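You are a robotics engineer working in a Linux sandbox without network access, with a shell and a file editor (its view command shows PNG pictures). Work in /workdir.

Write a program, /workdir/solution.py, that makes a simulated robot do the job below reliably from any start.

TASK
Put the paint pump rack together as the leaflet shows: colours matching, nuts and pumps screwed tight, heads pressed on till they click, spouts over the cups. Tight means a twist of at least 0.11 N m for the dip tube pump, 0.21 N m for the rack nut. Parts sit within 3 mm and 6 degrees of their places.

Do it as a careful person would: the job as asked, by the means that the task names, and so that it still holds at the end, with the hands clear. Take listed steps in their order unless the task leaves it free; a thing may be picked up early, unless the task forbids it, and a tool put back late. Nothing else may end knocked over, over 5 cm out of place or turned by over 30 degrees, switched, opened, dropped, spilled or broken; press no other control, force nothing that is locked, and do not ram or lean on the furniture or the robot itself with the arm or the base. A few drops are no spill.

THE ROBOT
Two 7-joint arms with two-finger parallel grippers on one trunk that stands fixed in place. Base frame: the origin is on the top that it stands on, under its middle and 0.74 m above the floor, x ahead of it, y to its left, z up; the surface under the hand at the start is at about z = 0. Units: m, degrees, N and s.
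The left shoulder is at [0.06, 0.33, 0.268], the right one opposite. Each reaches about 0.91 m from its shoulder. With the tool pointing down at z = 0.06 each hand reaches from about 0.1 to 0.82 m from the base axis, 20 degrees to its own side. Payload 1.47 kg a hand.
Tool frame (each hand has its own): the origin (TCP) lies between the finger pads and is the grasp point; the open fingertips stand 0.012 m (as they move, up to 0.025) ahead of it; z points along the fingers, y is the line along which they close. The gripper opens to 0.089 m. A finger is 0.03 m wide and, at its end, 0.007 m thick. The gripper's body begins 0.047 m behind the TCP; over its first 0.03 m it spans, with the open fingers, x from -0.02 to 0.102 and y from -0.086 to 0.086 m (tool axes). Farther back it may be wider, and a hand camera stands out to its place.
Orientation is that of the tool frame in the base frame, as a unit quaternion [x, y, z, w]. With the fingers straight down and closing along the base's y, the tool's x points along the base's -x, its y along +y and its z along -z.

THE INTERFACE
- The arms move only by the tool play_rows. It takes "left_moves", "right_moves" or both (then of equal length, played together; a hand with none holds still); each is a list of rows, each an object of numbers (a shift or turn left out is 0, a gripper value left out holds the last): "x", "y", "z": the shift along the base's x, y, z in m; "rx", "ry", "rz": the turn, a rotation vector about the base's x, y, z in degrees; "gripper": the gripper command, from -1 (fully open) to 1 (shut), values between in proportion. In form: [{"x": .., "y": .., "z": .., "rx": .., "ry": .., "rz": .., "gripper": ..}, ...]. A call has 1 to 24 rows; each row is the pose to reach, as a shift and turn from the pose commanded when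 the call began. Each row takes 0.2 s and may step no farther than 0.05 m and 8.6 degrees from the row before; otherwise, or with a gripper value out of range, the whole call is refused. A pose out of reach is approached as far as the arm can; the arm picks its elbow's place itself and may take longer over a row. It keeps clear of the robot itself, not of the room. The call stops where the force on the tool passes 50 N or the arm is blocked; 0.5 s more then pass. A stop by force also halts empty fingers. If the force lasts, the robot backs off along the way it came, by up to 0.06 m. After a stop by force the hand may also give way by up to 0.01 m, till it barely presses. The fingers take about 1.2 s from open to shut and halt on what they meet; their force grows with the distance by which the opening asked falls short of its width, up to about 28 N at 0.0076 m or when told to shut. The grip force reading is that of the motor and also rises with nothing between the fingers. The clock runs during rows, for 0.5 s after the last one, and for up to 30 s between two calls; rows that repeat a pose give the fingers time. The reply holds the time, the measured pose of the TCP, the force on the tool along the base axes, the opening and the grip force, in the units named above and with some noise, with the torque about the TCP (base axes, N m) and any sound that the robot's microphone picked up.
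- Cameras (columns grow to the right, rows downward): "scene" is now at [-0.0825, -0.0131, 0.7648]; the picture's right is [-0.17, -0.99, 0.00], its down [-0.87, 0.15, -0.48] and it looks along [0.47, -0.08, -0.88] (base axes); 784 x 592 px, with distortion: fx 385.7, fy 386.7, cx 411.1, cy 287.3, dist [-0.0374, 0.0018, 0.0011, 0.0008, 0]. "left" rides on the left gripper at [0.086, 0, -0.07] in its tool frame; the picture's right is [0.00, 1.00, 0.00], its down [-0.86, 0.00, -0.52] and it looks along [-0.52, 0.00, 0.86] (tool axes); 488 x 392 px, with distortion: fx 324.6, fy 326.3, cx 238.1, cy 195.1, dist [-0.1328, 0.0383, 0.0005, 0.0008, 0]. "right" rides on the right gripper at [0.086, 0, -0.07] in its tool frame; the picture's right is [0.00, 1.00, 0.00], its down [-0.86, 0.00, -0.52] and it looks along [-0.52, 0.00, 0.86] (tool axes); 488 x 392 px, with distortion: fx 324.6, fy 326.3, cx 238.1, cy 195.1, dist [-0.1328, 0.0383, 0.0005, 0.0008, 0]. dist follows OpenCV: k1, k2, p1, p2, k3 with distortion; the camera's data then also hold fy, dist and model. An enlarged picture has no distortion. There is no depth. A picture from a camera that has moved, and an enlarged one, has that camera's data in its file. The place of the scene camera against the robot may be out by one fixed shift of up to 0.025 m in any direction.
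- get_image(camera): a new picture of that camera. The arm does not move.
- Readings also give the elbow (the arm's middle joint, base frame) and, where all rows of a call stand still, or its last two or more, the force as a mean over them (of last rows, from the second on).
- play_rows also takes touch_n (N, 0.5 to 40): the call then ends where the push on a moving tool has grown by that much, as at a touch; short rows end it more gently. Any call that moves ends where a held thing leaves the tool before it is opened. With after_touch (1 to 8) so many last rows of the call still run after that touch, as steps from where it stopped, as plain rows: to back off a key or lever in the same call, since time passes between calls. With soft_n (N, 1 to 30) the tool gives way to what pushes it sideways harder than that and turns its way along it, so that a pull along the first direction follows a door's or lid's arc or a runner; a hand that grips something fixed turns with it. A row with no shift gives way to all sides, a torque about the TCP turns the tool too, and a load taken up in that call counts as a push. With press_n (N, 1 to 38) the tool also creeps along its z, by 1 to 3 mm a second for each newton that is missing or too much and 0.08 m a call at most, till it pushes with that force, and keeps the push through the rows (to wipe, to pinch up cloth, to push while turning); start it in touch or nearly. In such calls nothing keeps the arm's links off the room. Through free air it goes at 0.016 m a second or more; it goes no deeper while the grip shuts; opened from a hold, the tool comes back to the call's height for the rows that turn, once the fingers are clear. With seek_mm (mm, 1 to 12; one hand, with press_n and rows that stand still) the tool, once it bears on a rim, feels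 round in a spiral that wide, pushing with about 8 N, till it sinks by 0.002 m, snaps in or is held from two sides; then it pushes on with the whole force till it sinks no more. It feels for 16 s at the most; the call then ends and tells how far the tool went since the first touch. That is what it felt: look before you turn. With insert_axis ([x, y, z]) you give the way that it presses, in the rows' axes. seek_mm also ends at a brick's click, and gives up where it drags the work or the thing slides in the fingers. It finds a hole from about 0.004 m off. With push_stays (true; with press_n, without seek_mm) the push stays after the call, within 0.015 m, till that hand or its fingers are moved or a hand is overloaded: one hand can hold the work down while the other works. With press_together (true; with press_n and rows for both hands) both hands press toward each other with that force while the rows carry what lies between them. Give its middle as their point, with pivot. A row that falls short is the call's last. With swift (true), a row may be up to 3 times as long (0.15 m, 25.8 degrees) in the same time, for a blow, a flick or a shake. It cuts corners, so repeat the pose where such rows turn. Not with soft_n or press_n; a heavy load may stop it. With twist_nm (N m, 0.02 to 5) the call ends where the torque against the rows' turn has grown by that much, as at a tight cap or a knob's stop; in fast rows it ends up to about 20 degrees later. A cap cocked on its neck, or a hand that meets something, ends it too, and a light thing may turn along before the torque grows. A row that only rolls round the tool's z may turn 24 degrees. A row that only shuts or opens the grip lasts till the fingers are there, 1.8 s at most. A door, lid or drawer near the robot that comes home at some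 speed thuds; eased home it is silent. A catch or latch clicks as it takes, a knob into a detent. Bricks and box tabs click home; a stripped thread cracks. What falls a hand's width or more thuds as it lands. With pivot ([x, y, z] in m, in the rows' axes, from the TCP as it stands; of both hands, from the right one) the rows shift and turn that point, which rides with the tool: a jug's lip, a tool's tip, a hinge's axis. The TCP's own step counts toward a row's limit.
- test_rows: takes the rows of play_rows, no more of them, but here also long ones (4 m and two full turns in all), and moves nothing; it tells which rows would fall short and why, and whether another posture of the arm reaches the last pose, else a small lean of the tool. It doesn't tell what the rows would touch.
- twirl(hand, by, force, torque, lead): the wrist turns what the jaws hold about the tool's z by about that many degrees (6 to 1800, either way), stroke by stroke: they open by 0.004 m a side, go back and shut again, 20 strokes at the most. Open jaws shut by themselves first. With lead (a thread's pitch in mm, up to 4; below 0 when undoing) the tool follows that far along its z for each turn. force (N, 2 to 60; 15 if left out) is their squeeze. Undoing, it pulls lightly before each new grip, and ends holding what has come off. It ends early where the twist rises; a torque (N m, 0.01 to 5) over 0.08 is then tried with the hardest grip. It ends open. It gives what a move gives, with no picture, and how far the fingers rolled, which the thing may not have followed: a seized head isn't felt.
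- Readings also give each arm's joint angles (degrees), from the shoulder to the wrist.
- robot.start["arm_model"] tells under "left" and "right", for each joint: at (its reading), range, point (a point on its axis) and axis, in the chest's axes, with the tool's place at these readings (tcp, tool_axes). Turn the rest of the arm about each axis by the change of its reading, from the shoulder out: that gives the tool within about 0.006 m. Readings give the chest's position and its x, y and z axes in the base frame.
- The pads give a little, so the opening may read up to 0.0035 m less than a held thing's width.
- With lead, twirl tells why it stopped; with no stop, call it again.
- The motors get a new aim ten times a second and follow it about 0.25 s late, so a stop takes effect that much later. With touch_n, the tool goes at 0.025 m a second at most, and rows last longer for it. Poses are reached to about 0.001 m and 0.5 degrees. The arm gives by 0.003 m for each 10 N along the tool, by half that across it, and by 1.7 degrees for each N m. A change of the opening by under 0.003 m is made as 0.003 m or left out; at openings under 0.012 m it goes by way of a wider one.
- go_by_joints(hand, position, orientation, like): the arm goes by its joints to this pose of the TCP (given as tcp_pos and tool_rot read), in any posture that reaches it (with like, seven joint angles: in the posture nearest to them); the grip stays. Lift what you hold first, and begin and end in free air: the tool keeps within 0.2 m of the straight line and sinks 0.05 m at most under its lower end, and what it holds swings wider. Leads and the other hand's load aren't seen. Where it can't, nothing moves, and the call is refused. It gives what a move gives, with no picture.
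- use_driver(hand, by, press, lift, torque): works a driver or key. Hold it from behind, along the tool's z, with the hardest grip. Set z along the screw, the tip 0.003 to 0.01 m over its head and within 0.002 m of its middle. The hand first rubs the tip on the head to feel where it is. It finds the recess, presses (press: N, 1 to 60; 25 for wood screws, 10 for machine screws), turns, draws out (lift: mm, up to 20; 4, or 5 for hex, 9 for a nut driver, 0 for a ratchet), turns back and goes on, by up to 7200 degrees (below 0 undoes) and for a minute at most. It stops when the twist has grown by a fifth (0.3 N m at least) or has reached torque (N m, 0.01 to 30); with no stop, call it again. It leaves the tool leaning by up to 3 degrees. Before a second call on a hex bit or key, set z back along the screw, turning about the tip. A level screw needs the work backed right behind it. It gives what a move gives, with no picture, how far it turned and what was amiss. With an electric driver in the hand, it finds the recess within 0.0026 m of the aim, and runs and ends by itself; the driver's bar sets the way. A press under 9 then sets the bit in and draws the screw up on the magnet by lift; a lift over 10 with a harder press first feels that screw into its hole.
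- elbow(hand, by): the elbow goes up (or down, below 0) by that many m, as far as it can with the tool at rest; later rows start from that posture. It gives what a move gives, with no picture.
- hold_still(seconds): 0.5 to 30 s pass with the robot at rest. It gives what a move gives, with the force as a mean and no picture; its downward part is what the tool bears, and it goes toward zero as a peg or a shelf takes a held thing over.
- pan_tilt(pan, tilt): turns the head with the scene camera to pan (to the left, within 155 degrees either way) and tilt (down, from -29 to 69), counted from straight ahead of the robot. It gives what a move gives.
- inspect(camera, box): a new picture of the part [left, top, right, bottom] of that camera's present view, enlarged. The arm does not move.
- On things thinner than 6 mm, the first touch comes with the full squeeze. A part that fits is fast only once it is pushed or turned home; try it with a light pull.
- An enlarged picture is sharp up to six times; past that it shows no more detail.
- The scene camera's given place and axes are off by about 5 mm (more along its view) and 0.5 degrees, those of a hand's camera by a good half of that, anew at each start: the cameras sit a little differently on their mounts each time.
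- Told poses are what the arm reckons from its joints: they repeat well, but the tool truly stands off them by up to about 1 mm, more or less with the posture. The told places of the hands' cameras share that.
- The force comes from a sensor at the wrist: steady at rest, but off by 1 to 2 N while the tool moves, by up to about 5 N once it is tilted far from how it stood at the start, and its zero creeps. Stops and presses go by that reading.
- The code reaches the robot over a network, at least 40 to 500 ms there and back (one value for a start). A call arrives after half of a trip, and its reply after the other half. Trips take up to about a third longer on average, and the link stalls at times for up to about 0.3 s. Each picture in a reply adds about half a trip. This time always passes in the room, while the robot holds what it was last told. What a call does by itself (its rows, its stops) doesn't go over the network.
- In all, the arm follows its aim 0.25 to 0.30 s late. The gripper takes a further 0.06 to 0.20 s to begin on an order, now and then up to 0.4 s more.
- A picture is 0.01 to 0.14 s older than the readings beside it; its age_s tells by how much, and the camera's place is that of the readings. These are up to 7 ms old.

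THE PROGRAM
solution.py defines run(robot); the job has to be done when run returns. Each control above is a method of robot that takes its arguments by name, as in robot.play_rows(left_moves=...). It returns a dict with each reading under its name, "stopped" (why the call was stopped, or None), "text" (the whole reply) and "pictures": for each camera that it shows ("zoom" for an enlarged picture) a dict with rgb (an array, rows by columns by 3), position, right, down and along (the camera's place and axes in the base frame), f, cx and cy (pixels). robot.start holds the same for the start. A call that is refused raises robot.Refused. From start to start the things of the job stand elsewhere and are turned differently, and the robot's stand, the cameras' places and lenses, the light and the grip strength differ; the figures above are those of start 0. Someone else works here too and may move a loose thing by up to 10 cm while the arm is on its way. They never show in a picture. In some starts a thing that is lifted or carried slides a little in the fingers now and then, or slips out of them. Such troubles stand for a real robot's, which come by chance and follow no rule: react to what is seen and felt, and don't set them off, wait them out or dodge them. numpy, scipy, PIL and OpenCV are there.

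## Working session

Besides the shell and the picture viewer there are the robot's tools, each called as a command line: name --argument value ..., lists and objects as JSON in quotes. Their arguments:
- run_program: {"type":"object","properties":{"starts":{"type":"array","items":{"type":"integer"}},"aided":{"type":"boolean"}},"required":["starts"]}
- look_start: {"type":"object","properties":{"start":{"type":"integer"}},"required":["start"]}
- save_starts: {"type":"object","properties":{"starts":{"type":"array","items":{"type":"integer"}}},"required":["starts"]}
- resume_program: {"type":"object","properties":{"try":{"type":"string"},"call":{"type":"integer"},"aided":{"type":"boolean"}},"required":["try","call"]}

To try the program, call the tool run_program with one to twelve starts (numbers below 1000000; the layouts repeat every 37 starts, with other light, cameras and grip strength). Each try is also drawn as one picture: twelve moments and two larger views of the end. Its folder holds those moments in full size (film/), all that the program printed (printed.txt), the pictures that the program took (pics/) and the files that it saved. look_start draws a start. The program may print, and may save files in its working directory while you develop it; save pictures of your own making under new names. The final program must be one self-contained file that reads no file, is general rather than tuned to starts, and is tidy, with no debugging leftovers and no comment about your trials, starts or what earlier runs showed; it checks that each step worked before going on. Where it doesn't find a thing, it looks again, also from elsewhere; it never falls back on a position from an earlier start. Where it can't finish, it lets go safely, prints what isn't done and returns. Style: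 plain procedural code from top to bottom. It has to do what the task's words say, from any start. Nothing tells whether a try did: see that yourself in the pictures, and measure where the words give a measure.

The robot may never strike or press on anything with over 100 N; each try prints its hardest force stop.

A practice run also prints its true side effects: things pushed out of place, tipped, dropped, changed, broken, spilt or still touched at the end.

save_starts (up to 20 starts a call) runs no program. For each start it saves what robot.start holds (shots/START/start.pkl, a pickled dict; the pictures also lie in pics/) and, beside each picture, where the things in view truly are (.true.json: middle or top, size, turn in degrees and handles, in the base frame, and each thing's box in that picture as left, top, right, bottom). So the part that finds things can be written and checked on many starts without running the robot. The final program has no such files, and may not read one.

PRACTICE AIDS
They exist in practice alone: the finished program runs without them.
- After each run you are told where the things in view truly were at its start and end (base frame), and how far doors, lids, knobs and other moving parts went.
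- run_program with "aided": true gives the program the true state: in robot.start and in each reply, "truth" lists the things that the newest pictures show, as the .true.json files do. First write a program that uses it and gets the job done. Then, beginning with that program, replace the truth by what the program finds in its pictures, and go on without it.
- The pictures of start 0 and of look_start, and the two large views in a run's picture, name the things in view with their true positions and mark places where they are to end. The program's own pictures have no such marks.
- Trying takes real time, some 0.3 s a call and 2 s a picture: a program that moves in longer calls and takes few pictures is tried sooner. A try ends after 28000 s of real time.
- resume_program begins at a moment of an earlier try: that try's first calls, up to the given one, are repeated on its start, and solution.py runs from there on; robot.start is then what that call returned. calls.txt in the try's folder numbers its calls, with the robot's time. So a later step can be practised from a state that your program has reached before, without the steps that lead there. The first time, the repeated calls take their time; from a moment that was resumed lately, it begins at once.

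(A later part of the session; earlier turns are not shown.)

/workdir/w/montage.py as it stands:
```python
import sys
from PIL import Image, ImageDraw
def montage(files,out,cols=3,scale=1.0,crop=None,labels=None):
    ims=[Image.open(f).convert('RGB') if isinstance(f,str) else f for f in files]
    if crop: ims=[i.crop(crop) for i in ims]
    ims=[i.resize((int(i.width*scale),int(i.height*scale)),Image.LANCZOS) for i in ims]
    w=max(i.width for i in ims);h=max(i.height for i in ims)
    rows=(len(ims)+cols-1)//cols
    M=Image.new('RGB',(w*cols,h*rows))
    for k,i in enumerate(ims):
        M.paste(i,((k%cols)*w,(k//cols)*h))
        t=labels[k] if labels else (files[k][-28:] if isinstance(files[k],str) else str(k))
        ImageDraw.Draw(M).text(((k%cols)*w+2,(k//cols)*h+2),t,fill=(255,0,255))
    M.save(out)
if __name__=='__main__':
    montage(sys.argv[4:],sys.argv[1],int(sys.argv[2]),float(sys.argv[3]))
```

View /workdir/w/m.png

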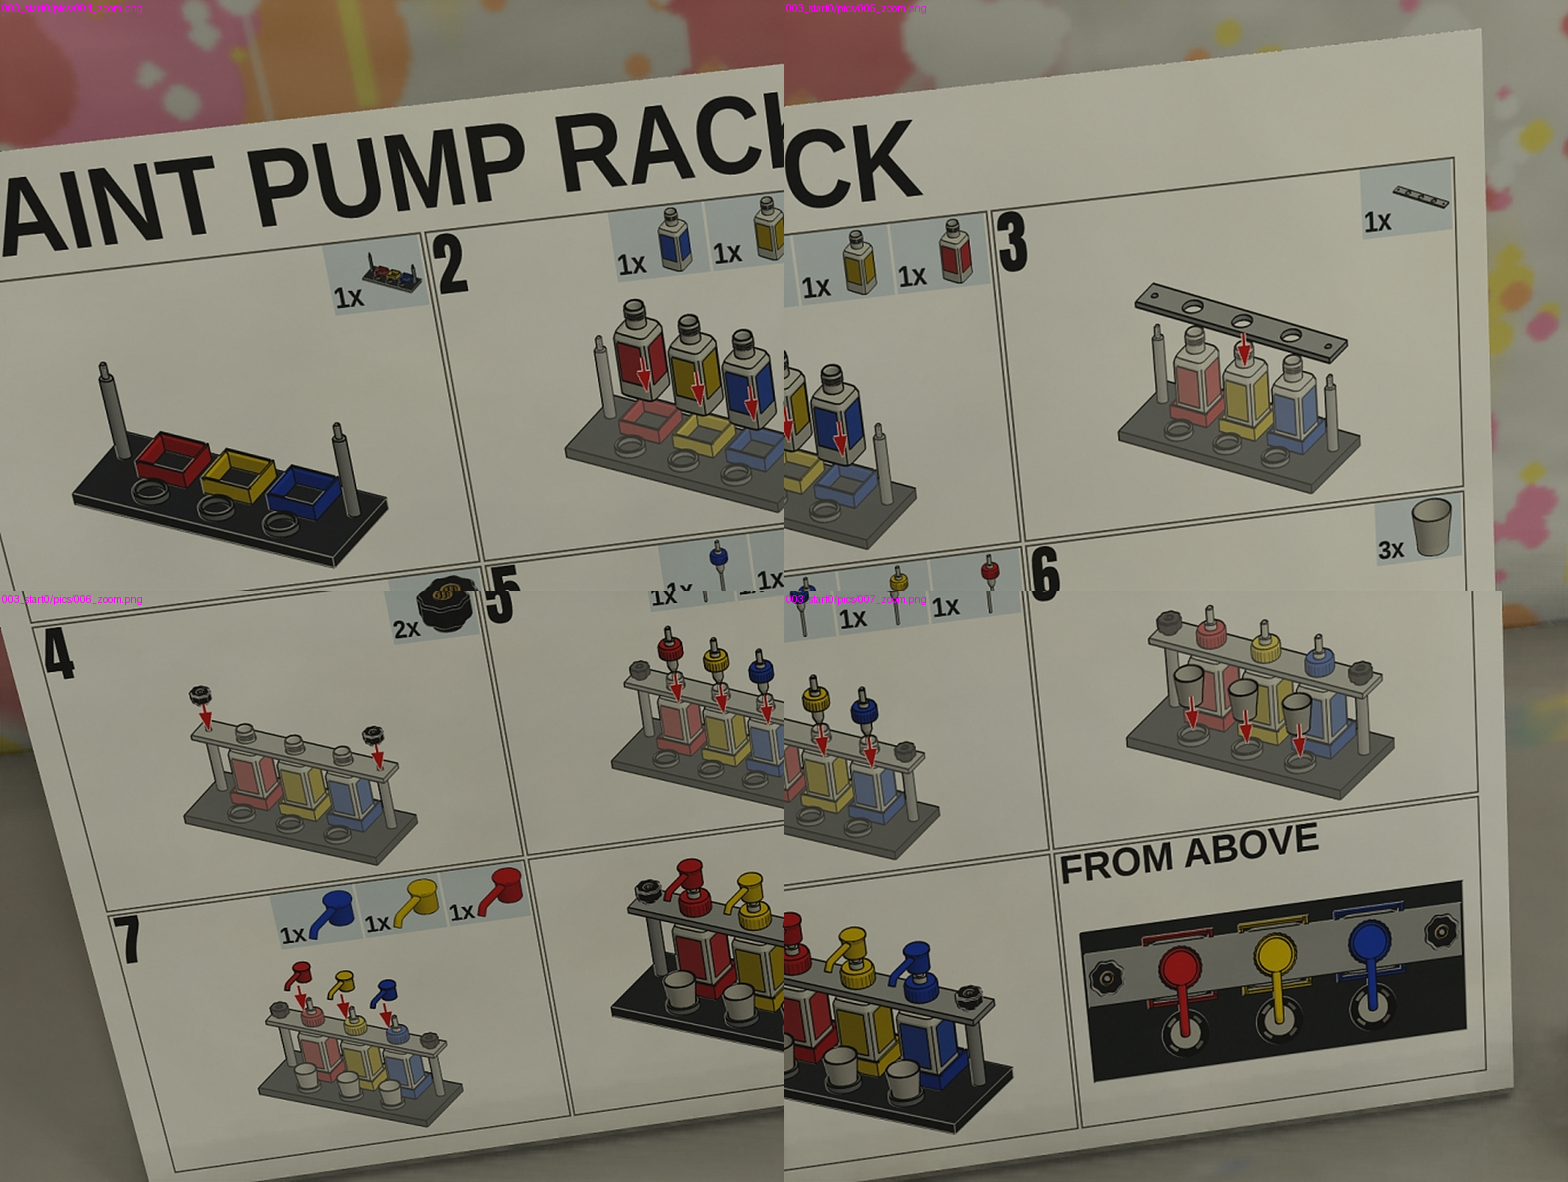

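View /workdir/w/m2.png

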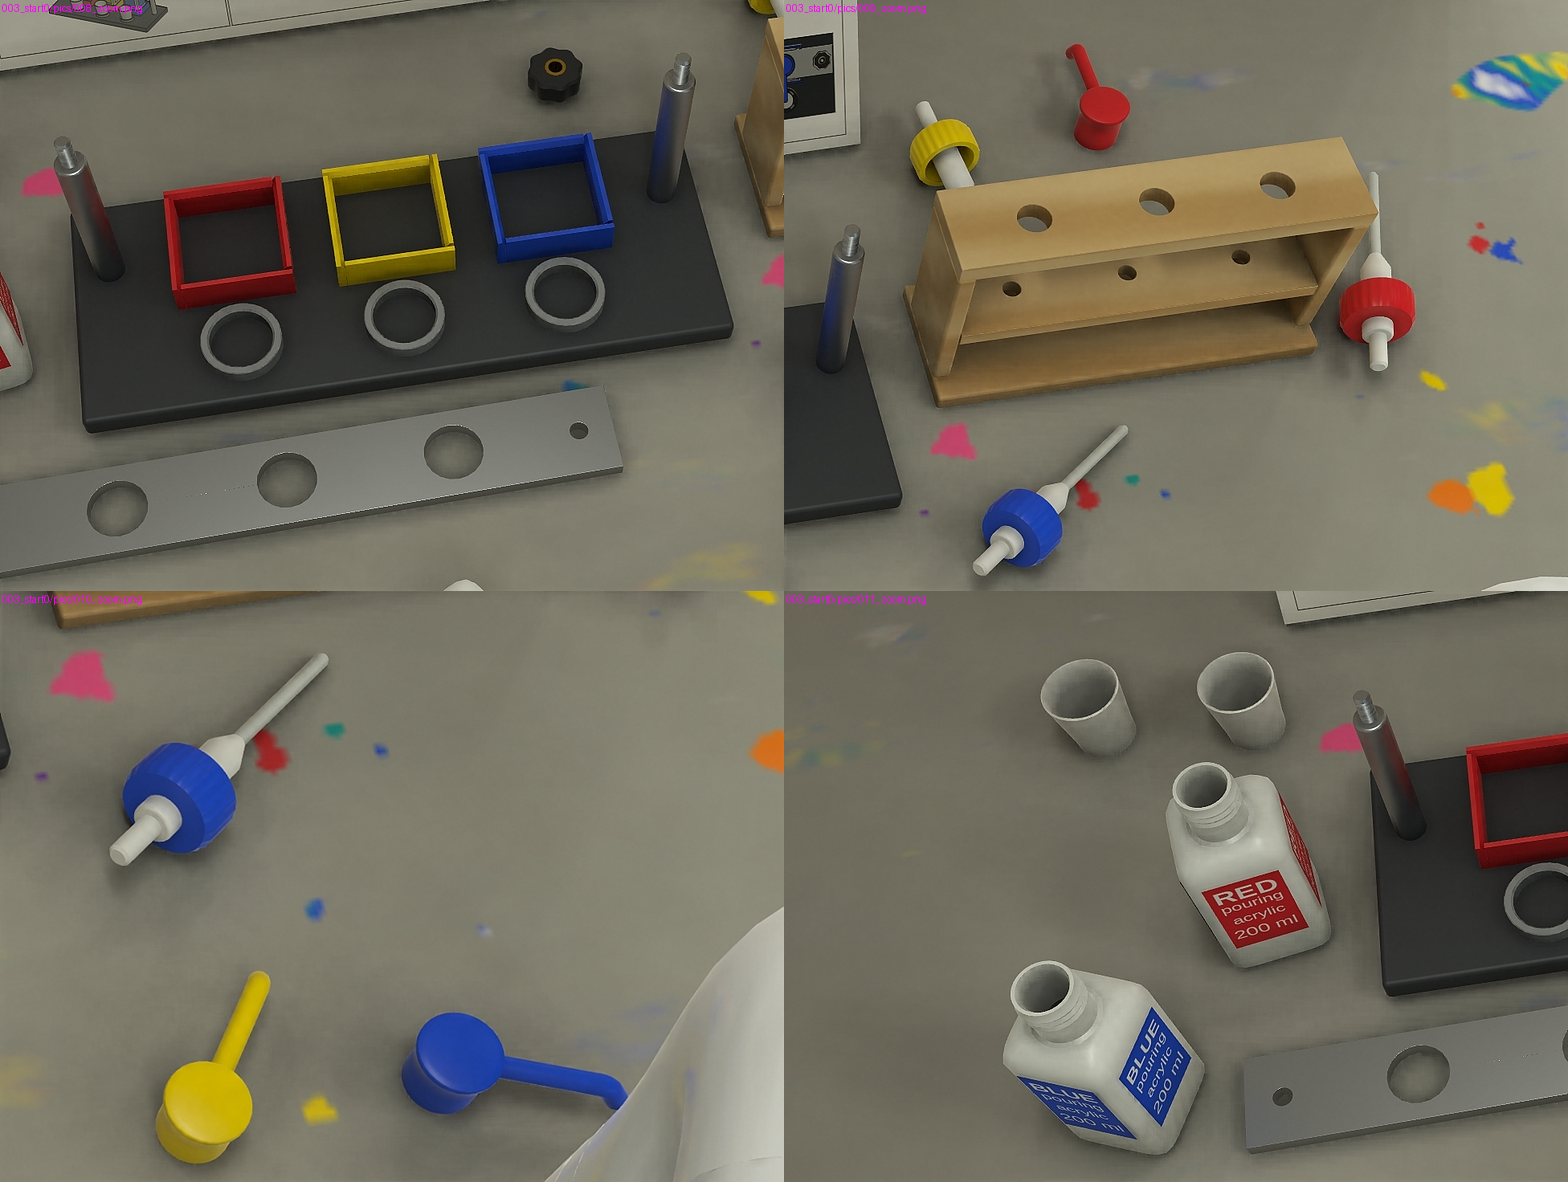

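View /workdir/runs/003_start0/film.png

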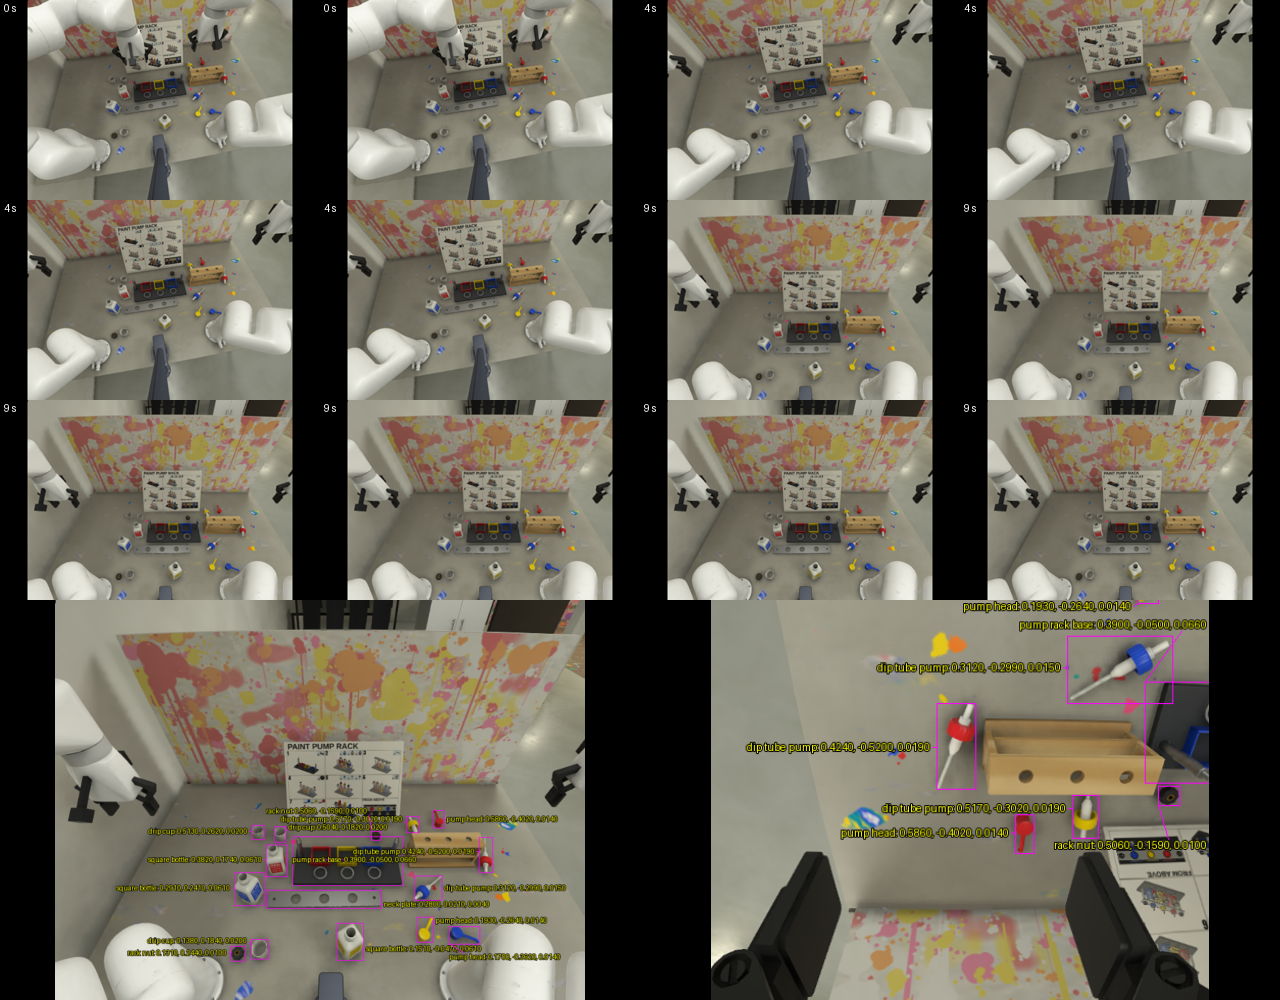

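```bash
cd /workdir; python3 - <<'E'
import sys; sys.path.insert(0,'w')
from montage import montage
from PIL import Image
import pickle,numpy as np,cv2,json
# top view rectification
def proj(p,P):
    P=np.asarray(P,float)-p['position']
    x=P@p['right'];y=P@p['down'];z=P@p['along']
    x=x/z;y=y/z
    if 'dist' in p:
        k1,k2,p1,p2,k3=p['dist'];r2=x*x+y*y;f=1+k1*r2+k2*r2*r2+k3*r2**3
        x,y=x*f+2*p1*x*y+p2*(r2+2*x*x),y*f+p1*(r2+2*y*y)+2*p2*x*y
    return np.stack([p['cx']+p['f']*x,p['cy']+p.get('fy',p['f'])*y],-1)
ims=[]
for s in range(37):
    d=pickle.load(open(f'shots/{s}/start.pkl','rb'));p=d['pictures']['scene']
    X,Y=np.meshgrid(np.arange(0.75,0.0,-0.002),np.arange(0.62,-0.62,-0.002),indexing='ij')
    uv=proj(p,np.stack([X,Y,0*X],-1)).astype(np.float32)
    ims.append(Image.fromarray(cv2.remap(p['rgb'],uv[...,0],uv[...,1],cv2.INTER_CUBIC)))
for k in range(4):
    n=list(range(37))[1:][k*9:(k+1)*9]
    montage([ims[i] for i in n],f'w/top{k}.png',3,1,labels=[str(i) for i in n])
E
```

```text
(no output)
```

View /workdir/w/top0.png

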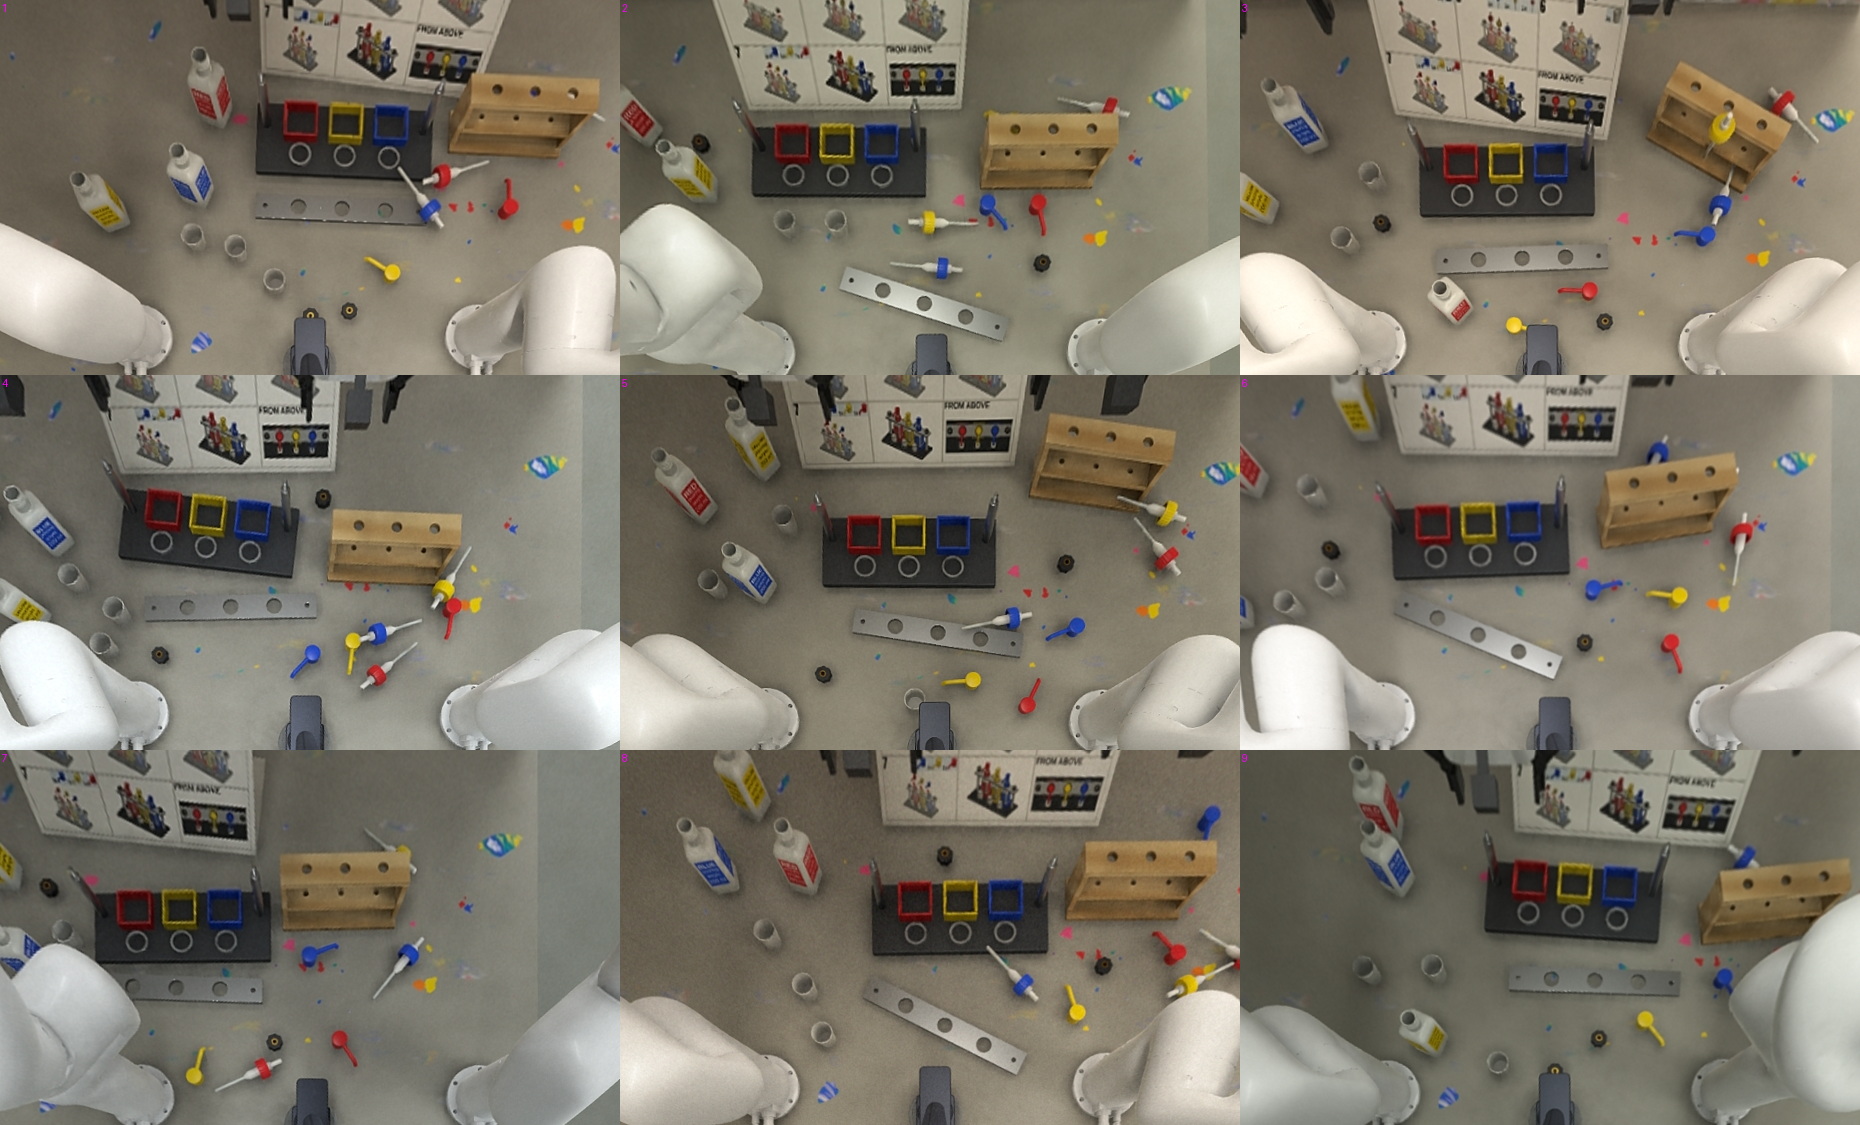

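View /workdir/w/top1.png

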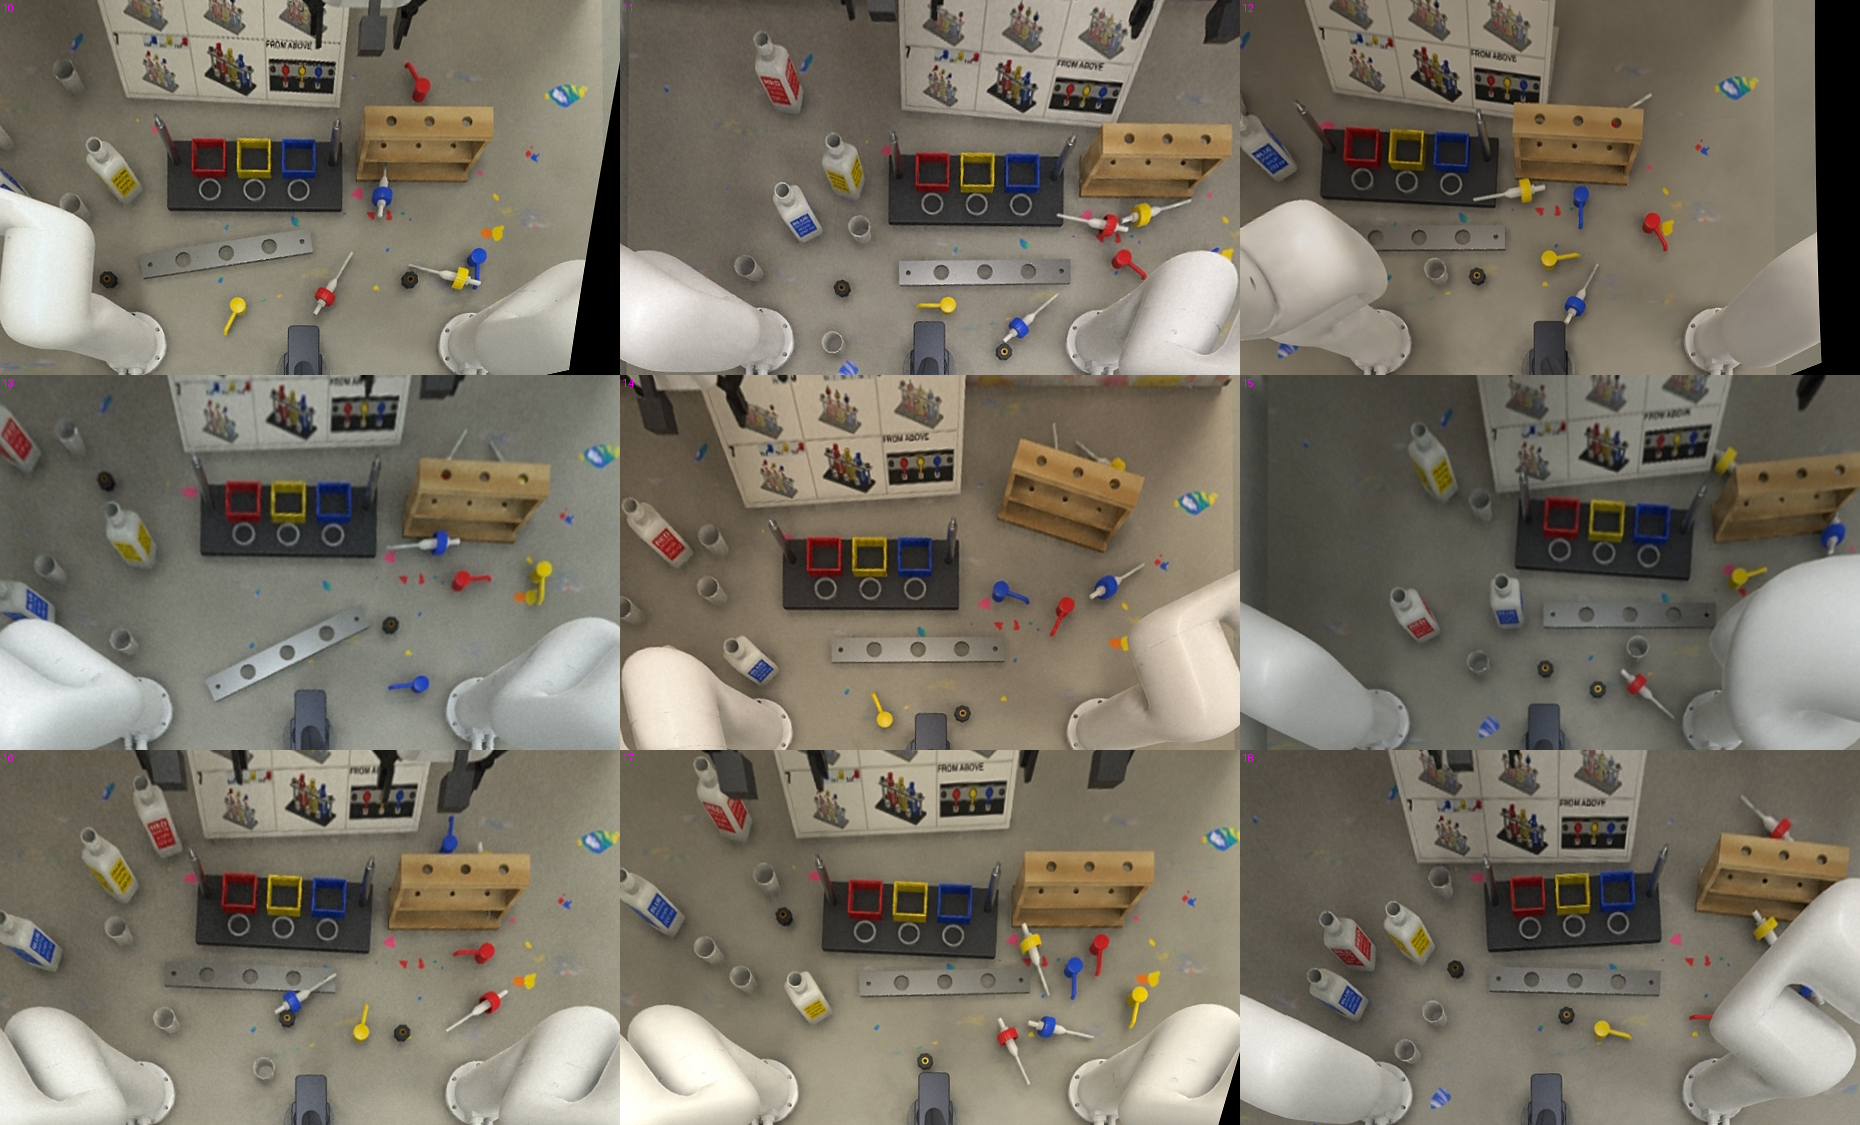

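View /workdir/w/top2.png

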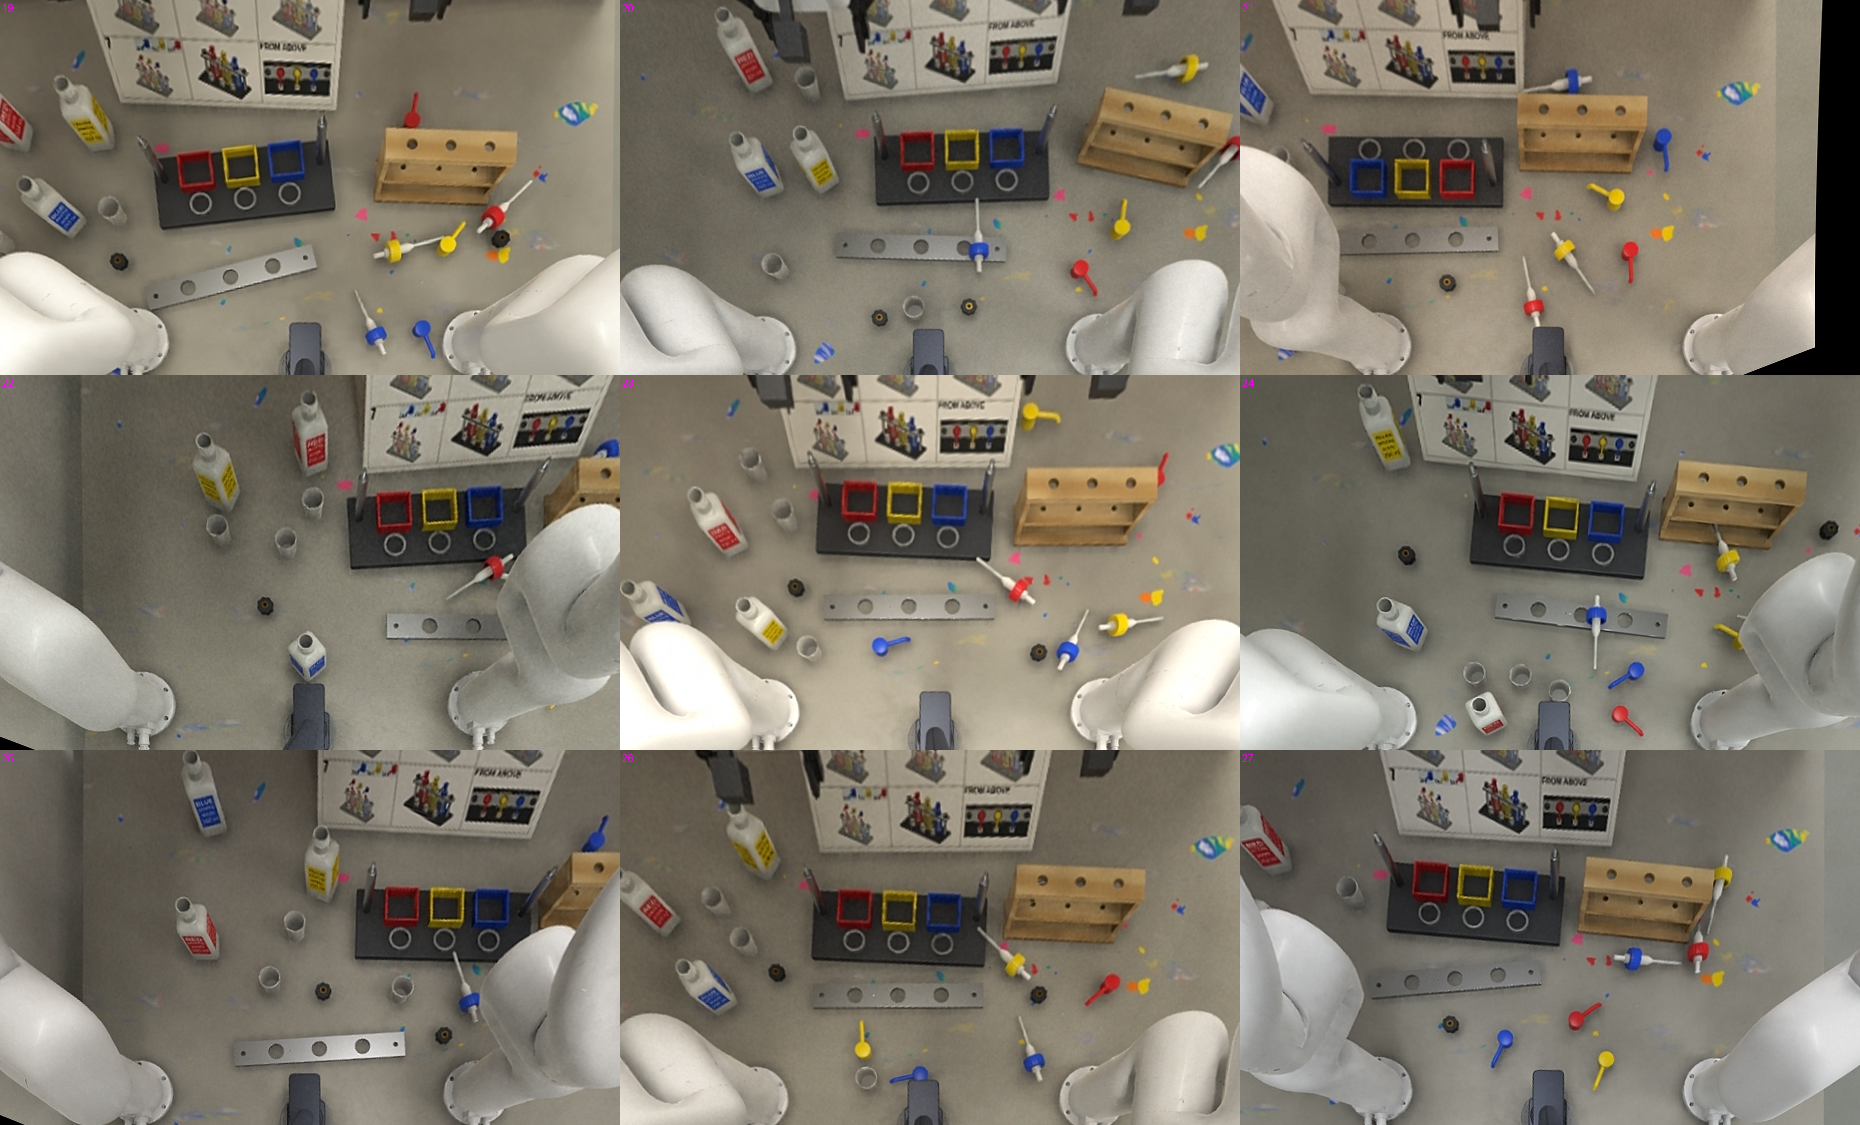

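View /workdir/w/top3.png

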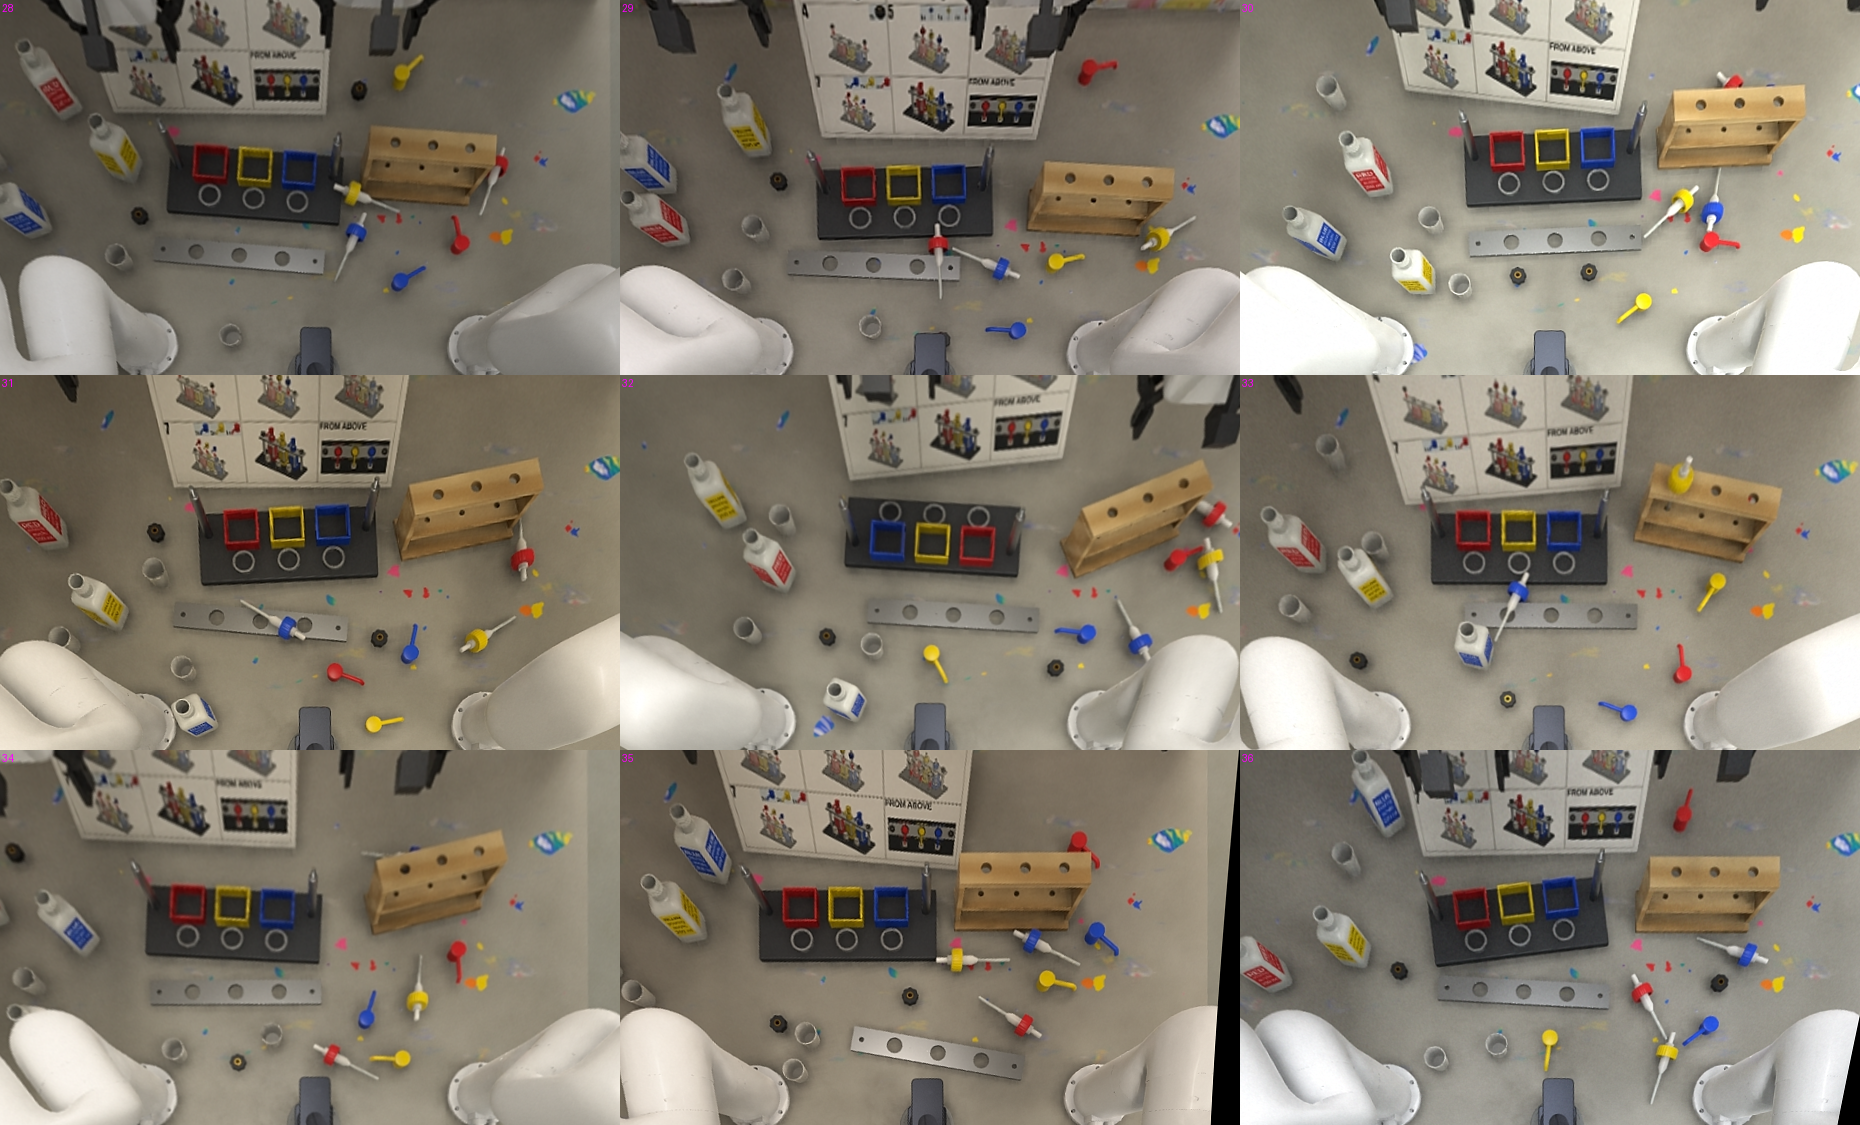

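```bash
cd /workdir; python3 - <<'E'
import json,numpy as np,collections,pickle
A=collections.defaultdict(list)
for s in range(37):
    t=json.load(open(f'/workdir/shots/{s}/pics/000_scene.true.json'))['things']
    b=[x for x in t if x['name']=='pump rack base'][0]
    for x in t: A[x['name']].append(x['centre']+[x['centre'][1]-b['centre'][1],x['tilt']])
    if len(t)!=16 or s in(9,24): print(s,[x['name'] for x in t])
    odd=[(x['name'],x['centre'],x['tilt'],x['yaw']) for x in t if (x['name']!='dip tube pump' and x['tilt']!=0) or (x['name']=='dip tube pump' and (x['tilt'] not in (80,90) or x['centre'][2] not in (0.019,0.015)))]
    if odd: print(s,odd)
for k,v in A.items():
    v=np.array(v);print(k,len(v),v.min(0).round(3),v.max(0).round(3))
for s in range(0,37,4):
    d=pickle.load(open(f'shots/{s}/start.pkl','rb'))
    print(s,d['left_tcp_pos'],d['right_tcp_pos'],d['left_tool_rot'],d['left_joint angles'],d['right_joint angles'],d['chest position'],d['pictures']['scene']['position'],d['pictures']['scene']['f'],d['pictures']['left']['f'],d['pictures']['left']['rgb'].shape,d['arm_model']['left']['point'][0])
E
```

```text
1 [('dip tube pump', [0.377, -0.286, 0.017], 86, -146.0), ('dip tube pump', [0.322, -0.213, 0.027], 90, 37.0)]
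3 [('dip tube pump', [0.412, -0.306, 0.082], 12, 96.0)]
4 [('dip tube pump', [0.225, -0.166, 0.017], 78, -37.0)]
8 [('dip tube pump', [0.273, -0.148, 0.019], 91, 136.0)]
9 ['pump rack base', 'square bottle', 'drip cup', 'square bottle', 'drip cup', 'square bottle', 'drip cup', 'neck plate', 'pump head', 'dip tube pump', 'pump head', 'dip tube pump', 'pump head', 'rack nut', 'rack nut', 'drying stand']
10 [('pump head', [0.205, -0.337, 0.013], 2, -91.0)]
11 [('dip tube pump', [0.289, -0.312, 0.019], 91, 172.0)]
12 [('dip tube pump', [0.342, 0.073, 0.019], 91, -168.0)]
16 [('dip tube pump', [0.252, 0.009, 0.018], 89, 30.0)]
20 [('dip tube pump', [0.271, -0.094, 0.027], 90, 2.0)]
24 ['pump rack base', 'square bottle', 'drip cup', 'square bottle', 'drip cup', 'square bottle', 'drip cup', 'neck plate', 'pump head', 'dip tube pump', 'pump head', 'dip tube pump', 'pump head', 'rack nut', 'rack nut', 'drying stand']
24 [('dip tube pump', [0.225, -0.079, 0.027], 90, 179.0)]
25 [('dip tube pump', [0.262, -0.304, 0.02], 90, 137.0)]
26 [('dip tube pump', [0.339, -0.156, 0.019], 91, 132.0)]
29 [('dip tube pump', [0.231, -0.016, 0.016], 84, -107.0)]
31 [('dip tube pump', [0.256, 0.076, 0.027], 90, 57.0)]
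33 [('dip tube pump', [0.449, -0.221, 0.085], 0, 163.0), ('dip tube pump', [0.282, 0.07, 0.016], 85, 82.0)]
pump rack base 37 [ 0.348 -0.264  0.066  0.     0.   ] [0.436 0.266 0.066 0.    0.   ]
square bottle 106 [ 0.063 -0.047  0.061  0.003  0.   ] [0.62  0.7   0.061 0.516 0.   ]
drip cup 106 [ 0.051 -0.18   0.02  -0.073  0.   ] [0.572 0.725 0.02  0.511 0.   ]
neck plate 37 [ 0.146 -0.316  0.004 -0.172  0.   ] [0.31  0.264 0.004 0.241 0.   ]
dip tube pump 109 [ 0.098 -0.686  0.015 -0.555  0.   ] [5.87e-01 1.20e-01 8.50e-02 2.90e-02 9.10e+01]
pump head 107 [ 0.057 -0.752  0.013 -0.489  0.   ] [0.622 0.216 0.014 0.077 2.   ]
rack nut 73 [ 0.039 -0.675  0.01  -0.525  0.   ] [0.565 0.632 0.01  0.425 0.   ]
leaflet 5 [ 0.582  0.04   0.133 -0.061  0.   ] [0.65  0.155 0.133 0.094 0.   ]
drying stand 12 [ 0.372 -0.435  0.054 -0.386  0.   ] [ 0.481 -0.05   0.054 -0.302  0.   ]
0 [0.3885, 0.0493, 0.3] [0.3766, -0.2686, 0.3426] [0.0, 1.0, 0.0, 0.0] [40.3, -9.1, 0.2, 115.0, 0.0, 74.2, -139.5] [73.0, -45.3, -40.1, 124.3, -27.3, 93.0, -139.3] [-0.0001, -0.0002, 0.268] [-0.0825 -0.0131  0.7648] 385.7 324.6 (392, 488, 3) [0.06, 0.33, 0.0]
4 [0.3622, 0.2881, 0.3235] [0.3889, -0.0465, 0.2871] [0.0, 1.0, 0.0, -0.001] [64.0, -47.0, -36.9, 130.2, -26.0, 90.4, -143.3] [36.9, -8.5, 3.6, 116.4, 0.6, 72.1, -139.7] [-0.0, 0.0, 0.2682] [-0.0852  0.0183  0.7635] 384.9 324.6 (392, 488, 3) [0.06, 0.33, 0.0]
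8 [0.3851, 0.0699, 0.3085] [0.391, -0.248, 0.318] [0.0, 1.0, 0.0, 0.0] [39.9, -12.2, -1.1, 116.6, -0.3, 75.5, -141.2] [74.4, -41.4, -42.8, 126.2, -26.8, 87.1, -138.9] [0.0001, -0.0, 0.268] [-0.084  -0.0124  0.7635] 446.4 324.6 (392, 488, 3) [0.06, 0.33, 0.0]
12 [0.4092, 0.4931, 0.2928] [0.4629, 0.0027, 0.3074] [0.0, 1.0, 0.0, 0.0] [-30.1, -18.1, 4.3, 124.6, 1.4, 73.5, 153.7] [30.5, 8.7, 9.9, 93.4, -1.5, 78.0, -139.3] [-0.0, -0.0, 0.268] [-0.0888  0.0308  0.764 ] 421.9 324.6 (392, 488, 3) [0.06, 0.33, 0.0]
16 [0.3685, 0.1325, 0.3335] [0.3689, -0.1339, 0.3113] [0.0, 1.0, 0.0, 0.0] [61.2, -24.1, -22.8, 121.0, -9.2, 81.5, -138.4] [63.0, -24.9, -24.9, 124.9, -10.4, 78.0, -137.6] [0.0001, 0.0001, 0.268] [-0.0806  0.0086  0.7659] 402.1 324.6 (392, 488, 3) [0.06, 0.33, 0.0]
20 [0.373, 0.1187, 0.3166] [0.4108, -0.2125, 0.3214] [0.0, 1.0, 0.0, 0.0] [61.0, -21.6, -22.4, 122.0, -8.2, 78.3, -138.3] [79.0, -34.0, -45.6, 121.5, -23.7, 84.3, -138.8] [0.0, -0.0001, 0.268] [-0.082  -0.0161  0.7657] 403.7 324.6 (392, 488, 3) [0.06, 0.33, 0.0]
24 [0.3839, 0.0795, 0.3405] [0.4626, -0.352, 0.2907] [0.0, 1.0, 0.0, 0.0] [39.8, -13.5, -1.8, 112.6, -0.4, 80.8, -141.9] [-58.8, -22.8, 47.3, 121.0, 17.1, 75.6, 161.7] [-0.0, 0.0, 0.2681] [-0.0859 -0.0095  0.7616] 373.0 324.6 (392, 488, 3) [0.06, 0.33, 0.0]
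28 [0.3937, 0.2432, 0.2755] [0.3879, -0.0521, 0.3043] [0.0, 1.0, 0.001, 0.001] [79.8, -44.9, -48.6, 131.9, -32.4, 82.8, -134.5] [35.8, -9.6, 4.1, 114.7, 0.7, 74.9, -140.3] [-0.0001, 0.0, 0.2678] [-0.0805  0.0209  0.768 ] 362.4 324.6 (392, 488, 3) [0.06, 0.33, 0.0]
32 [0.3891, 0.0446, 0.3262] [0.4133, -0.3258, 0.2502] [0.0, 1.0, 0.0, 0.0] [32.5, -8.6, 7.8, 110.1, 1.2, 78.4, -140.1] [69.2, -45.1, -53.4, 133.6, -35.3, 79.7, -147.0] [-0.0, -0.0001, 0.2679] [-0.0851 -0.0099  0.7623] 404.2 324.6 (392, 488, 3) [0.06, 0.33, 0.0]
36 [0.3722, 0.1214, 0.3244] [0.4302, -0.1716, 0.2818] [0.0, 1.0, 0.0, 0.0] [61.0, -22.1, -22.3, 121.1, -8.4, 79.5, -138.4] [82.4, -24.6, -50.3, 122.4, -19.4, 74.7, -139.9] [0.0, -0.0002, 0.268] [-0.0826  0.0141  0.7648] 430.6 324.6 (392, 488, 3) [0.06, 0.33, 0.0]
```

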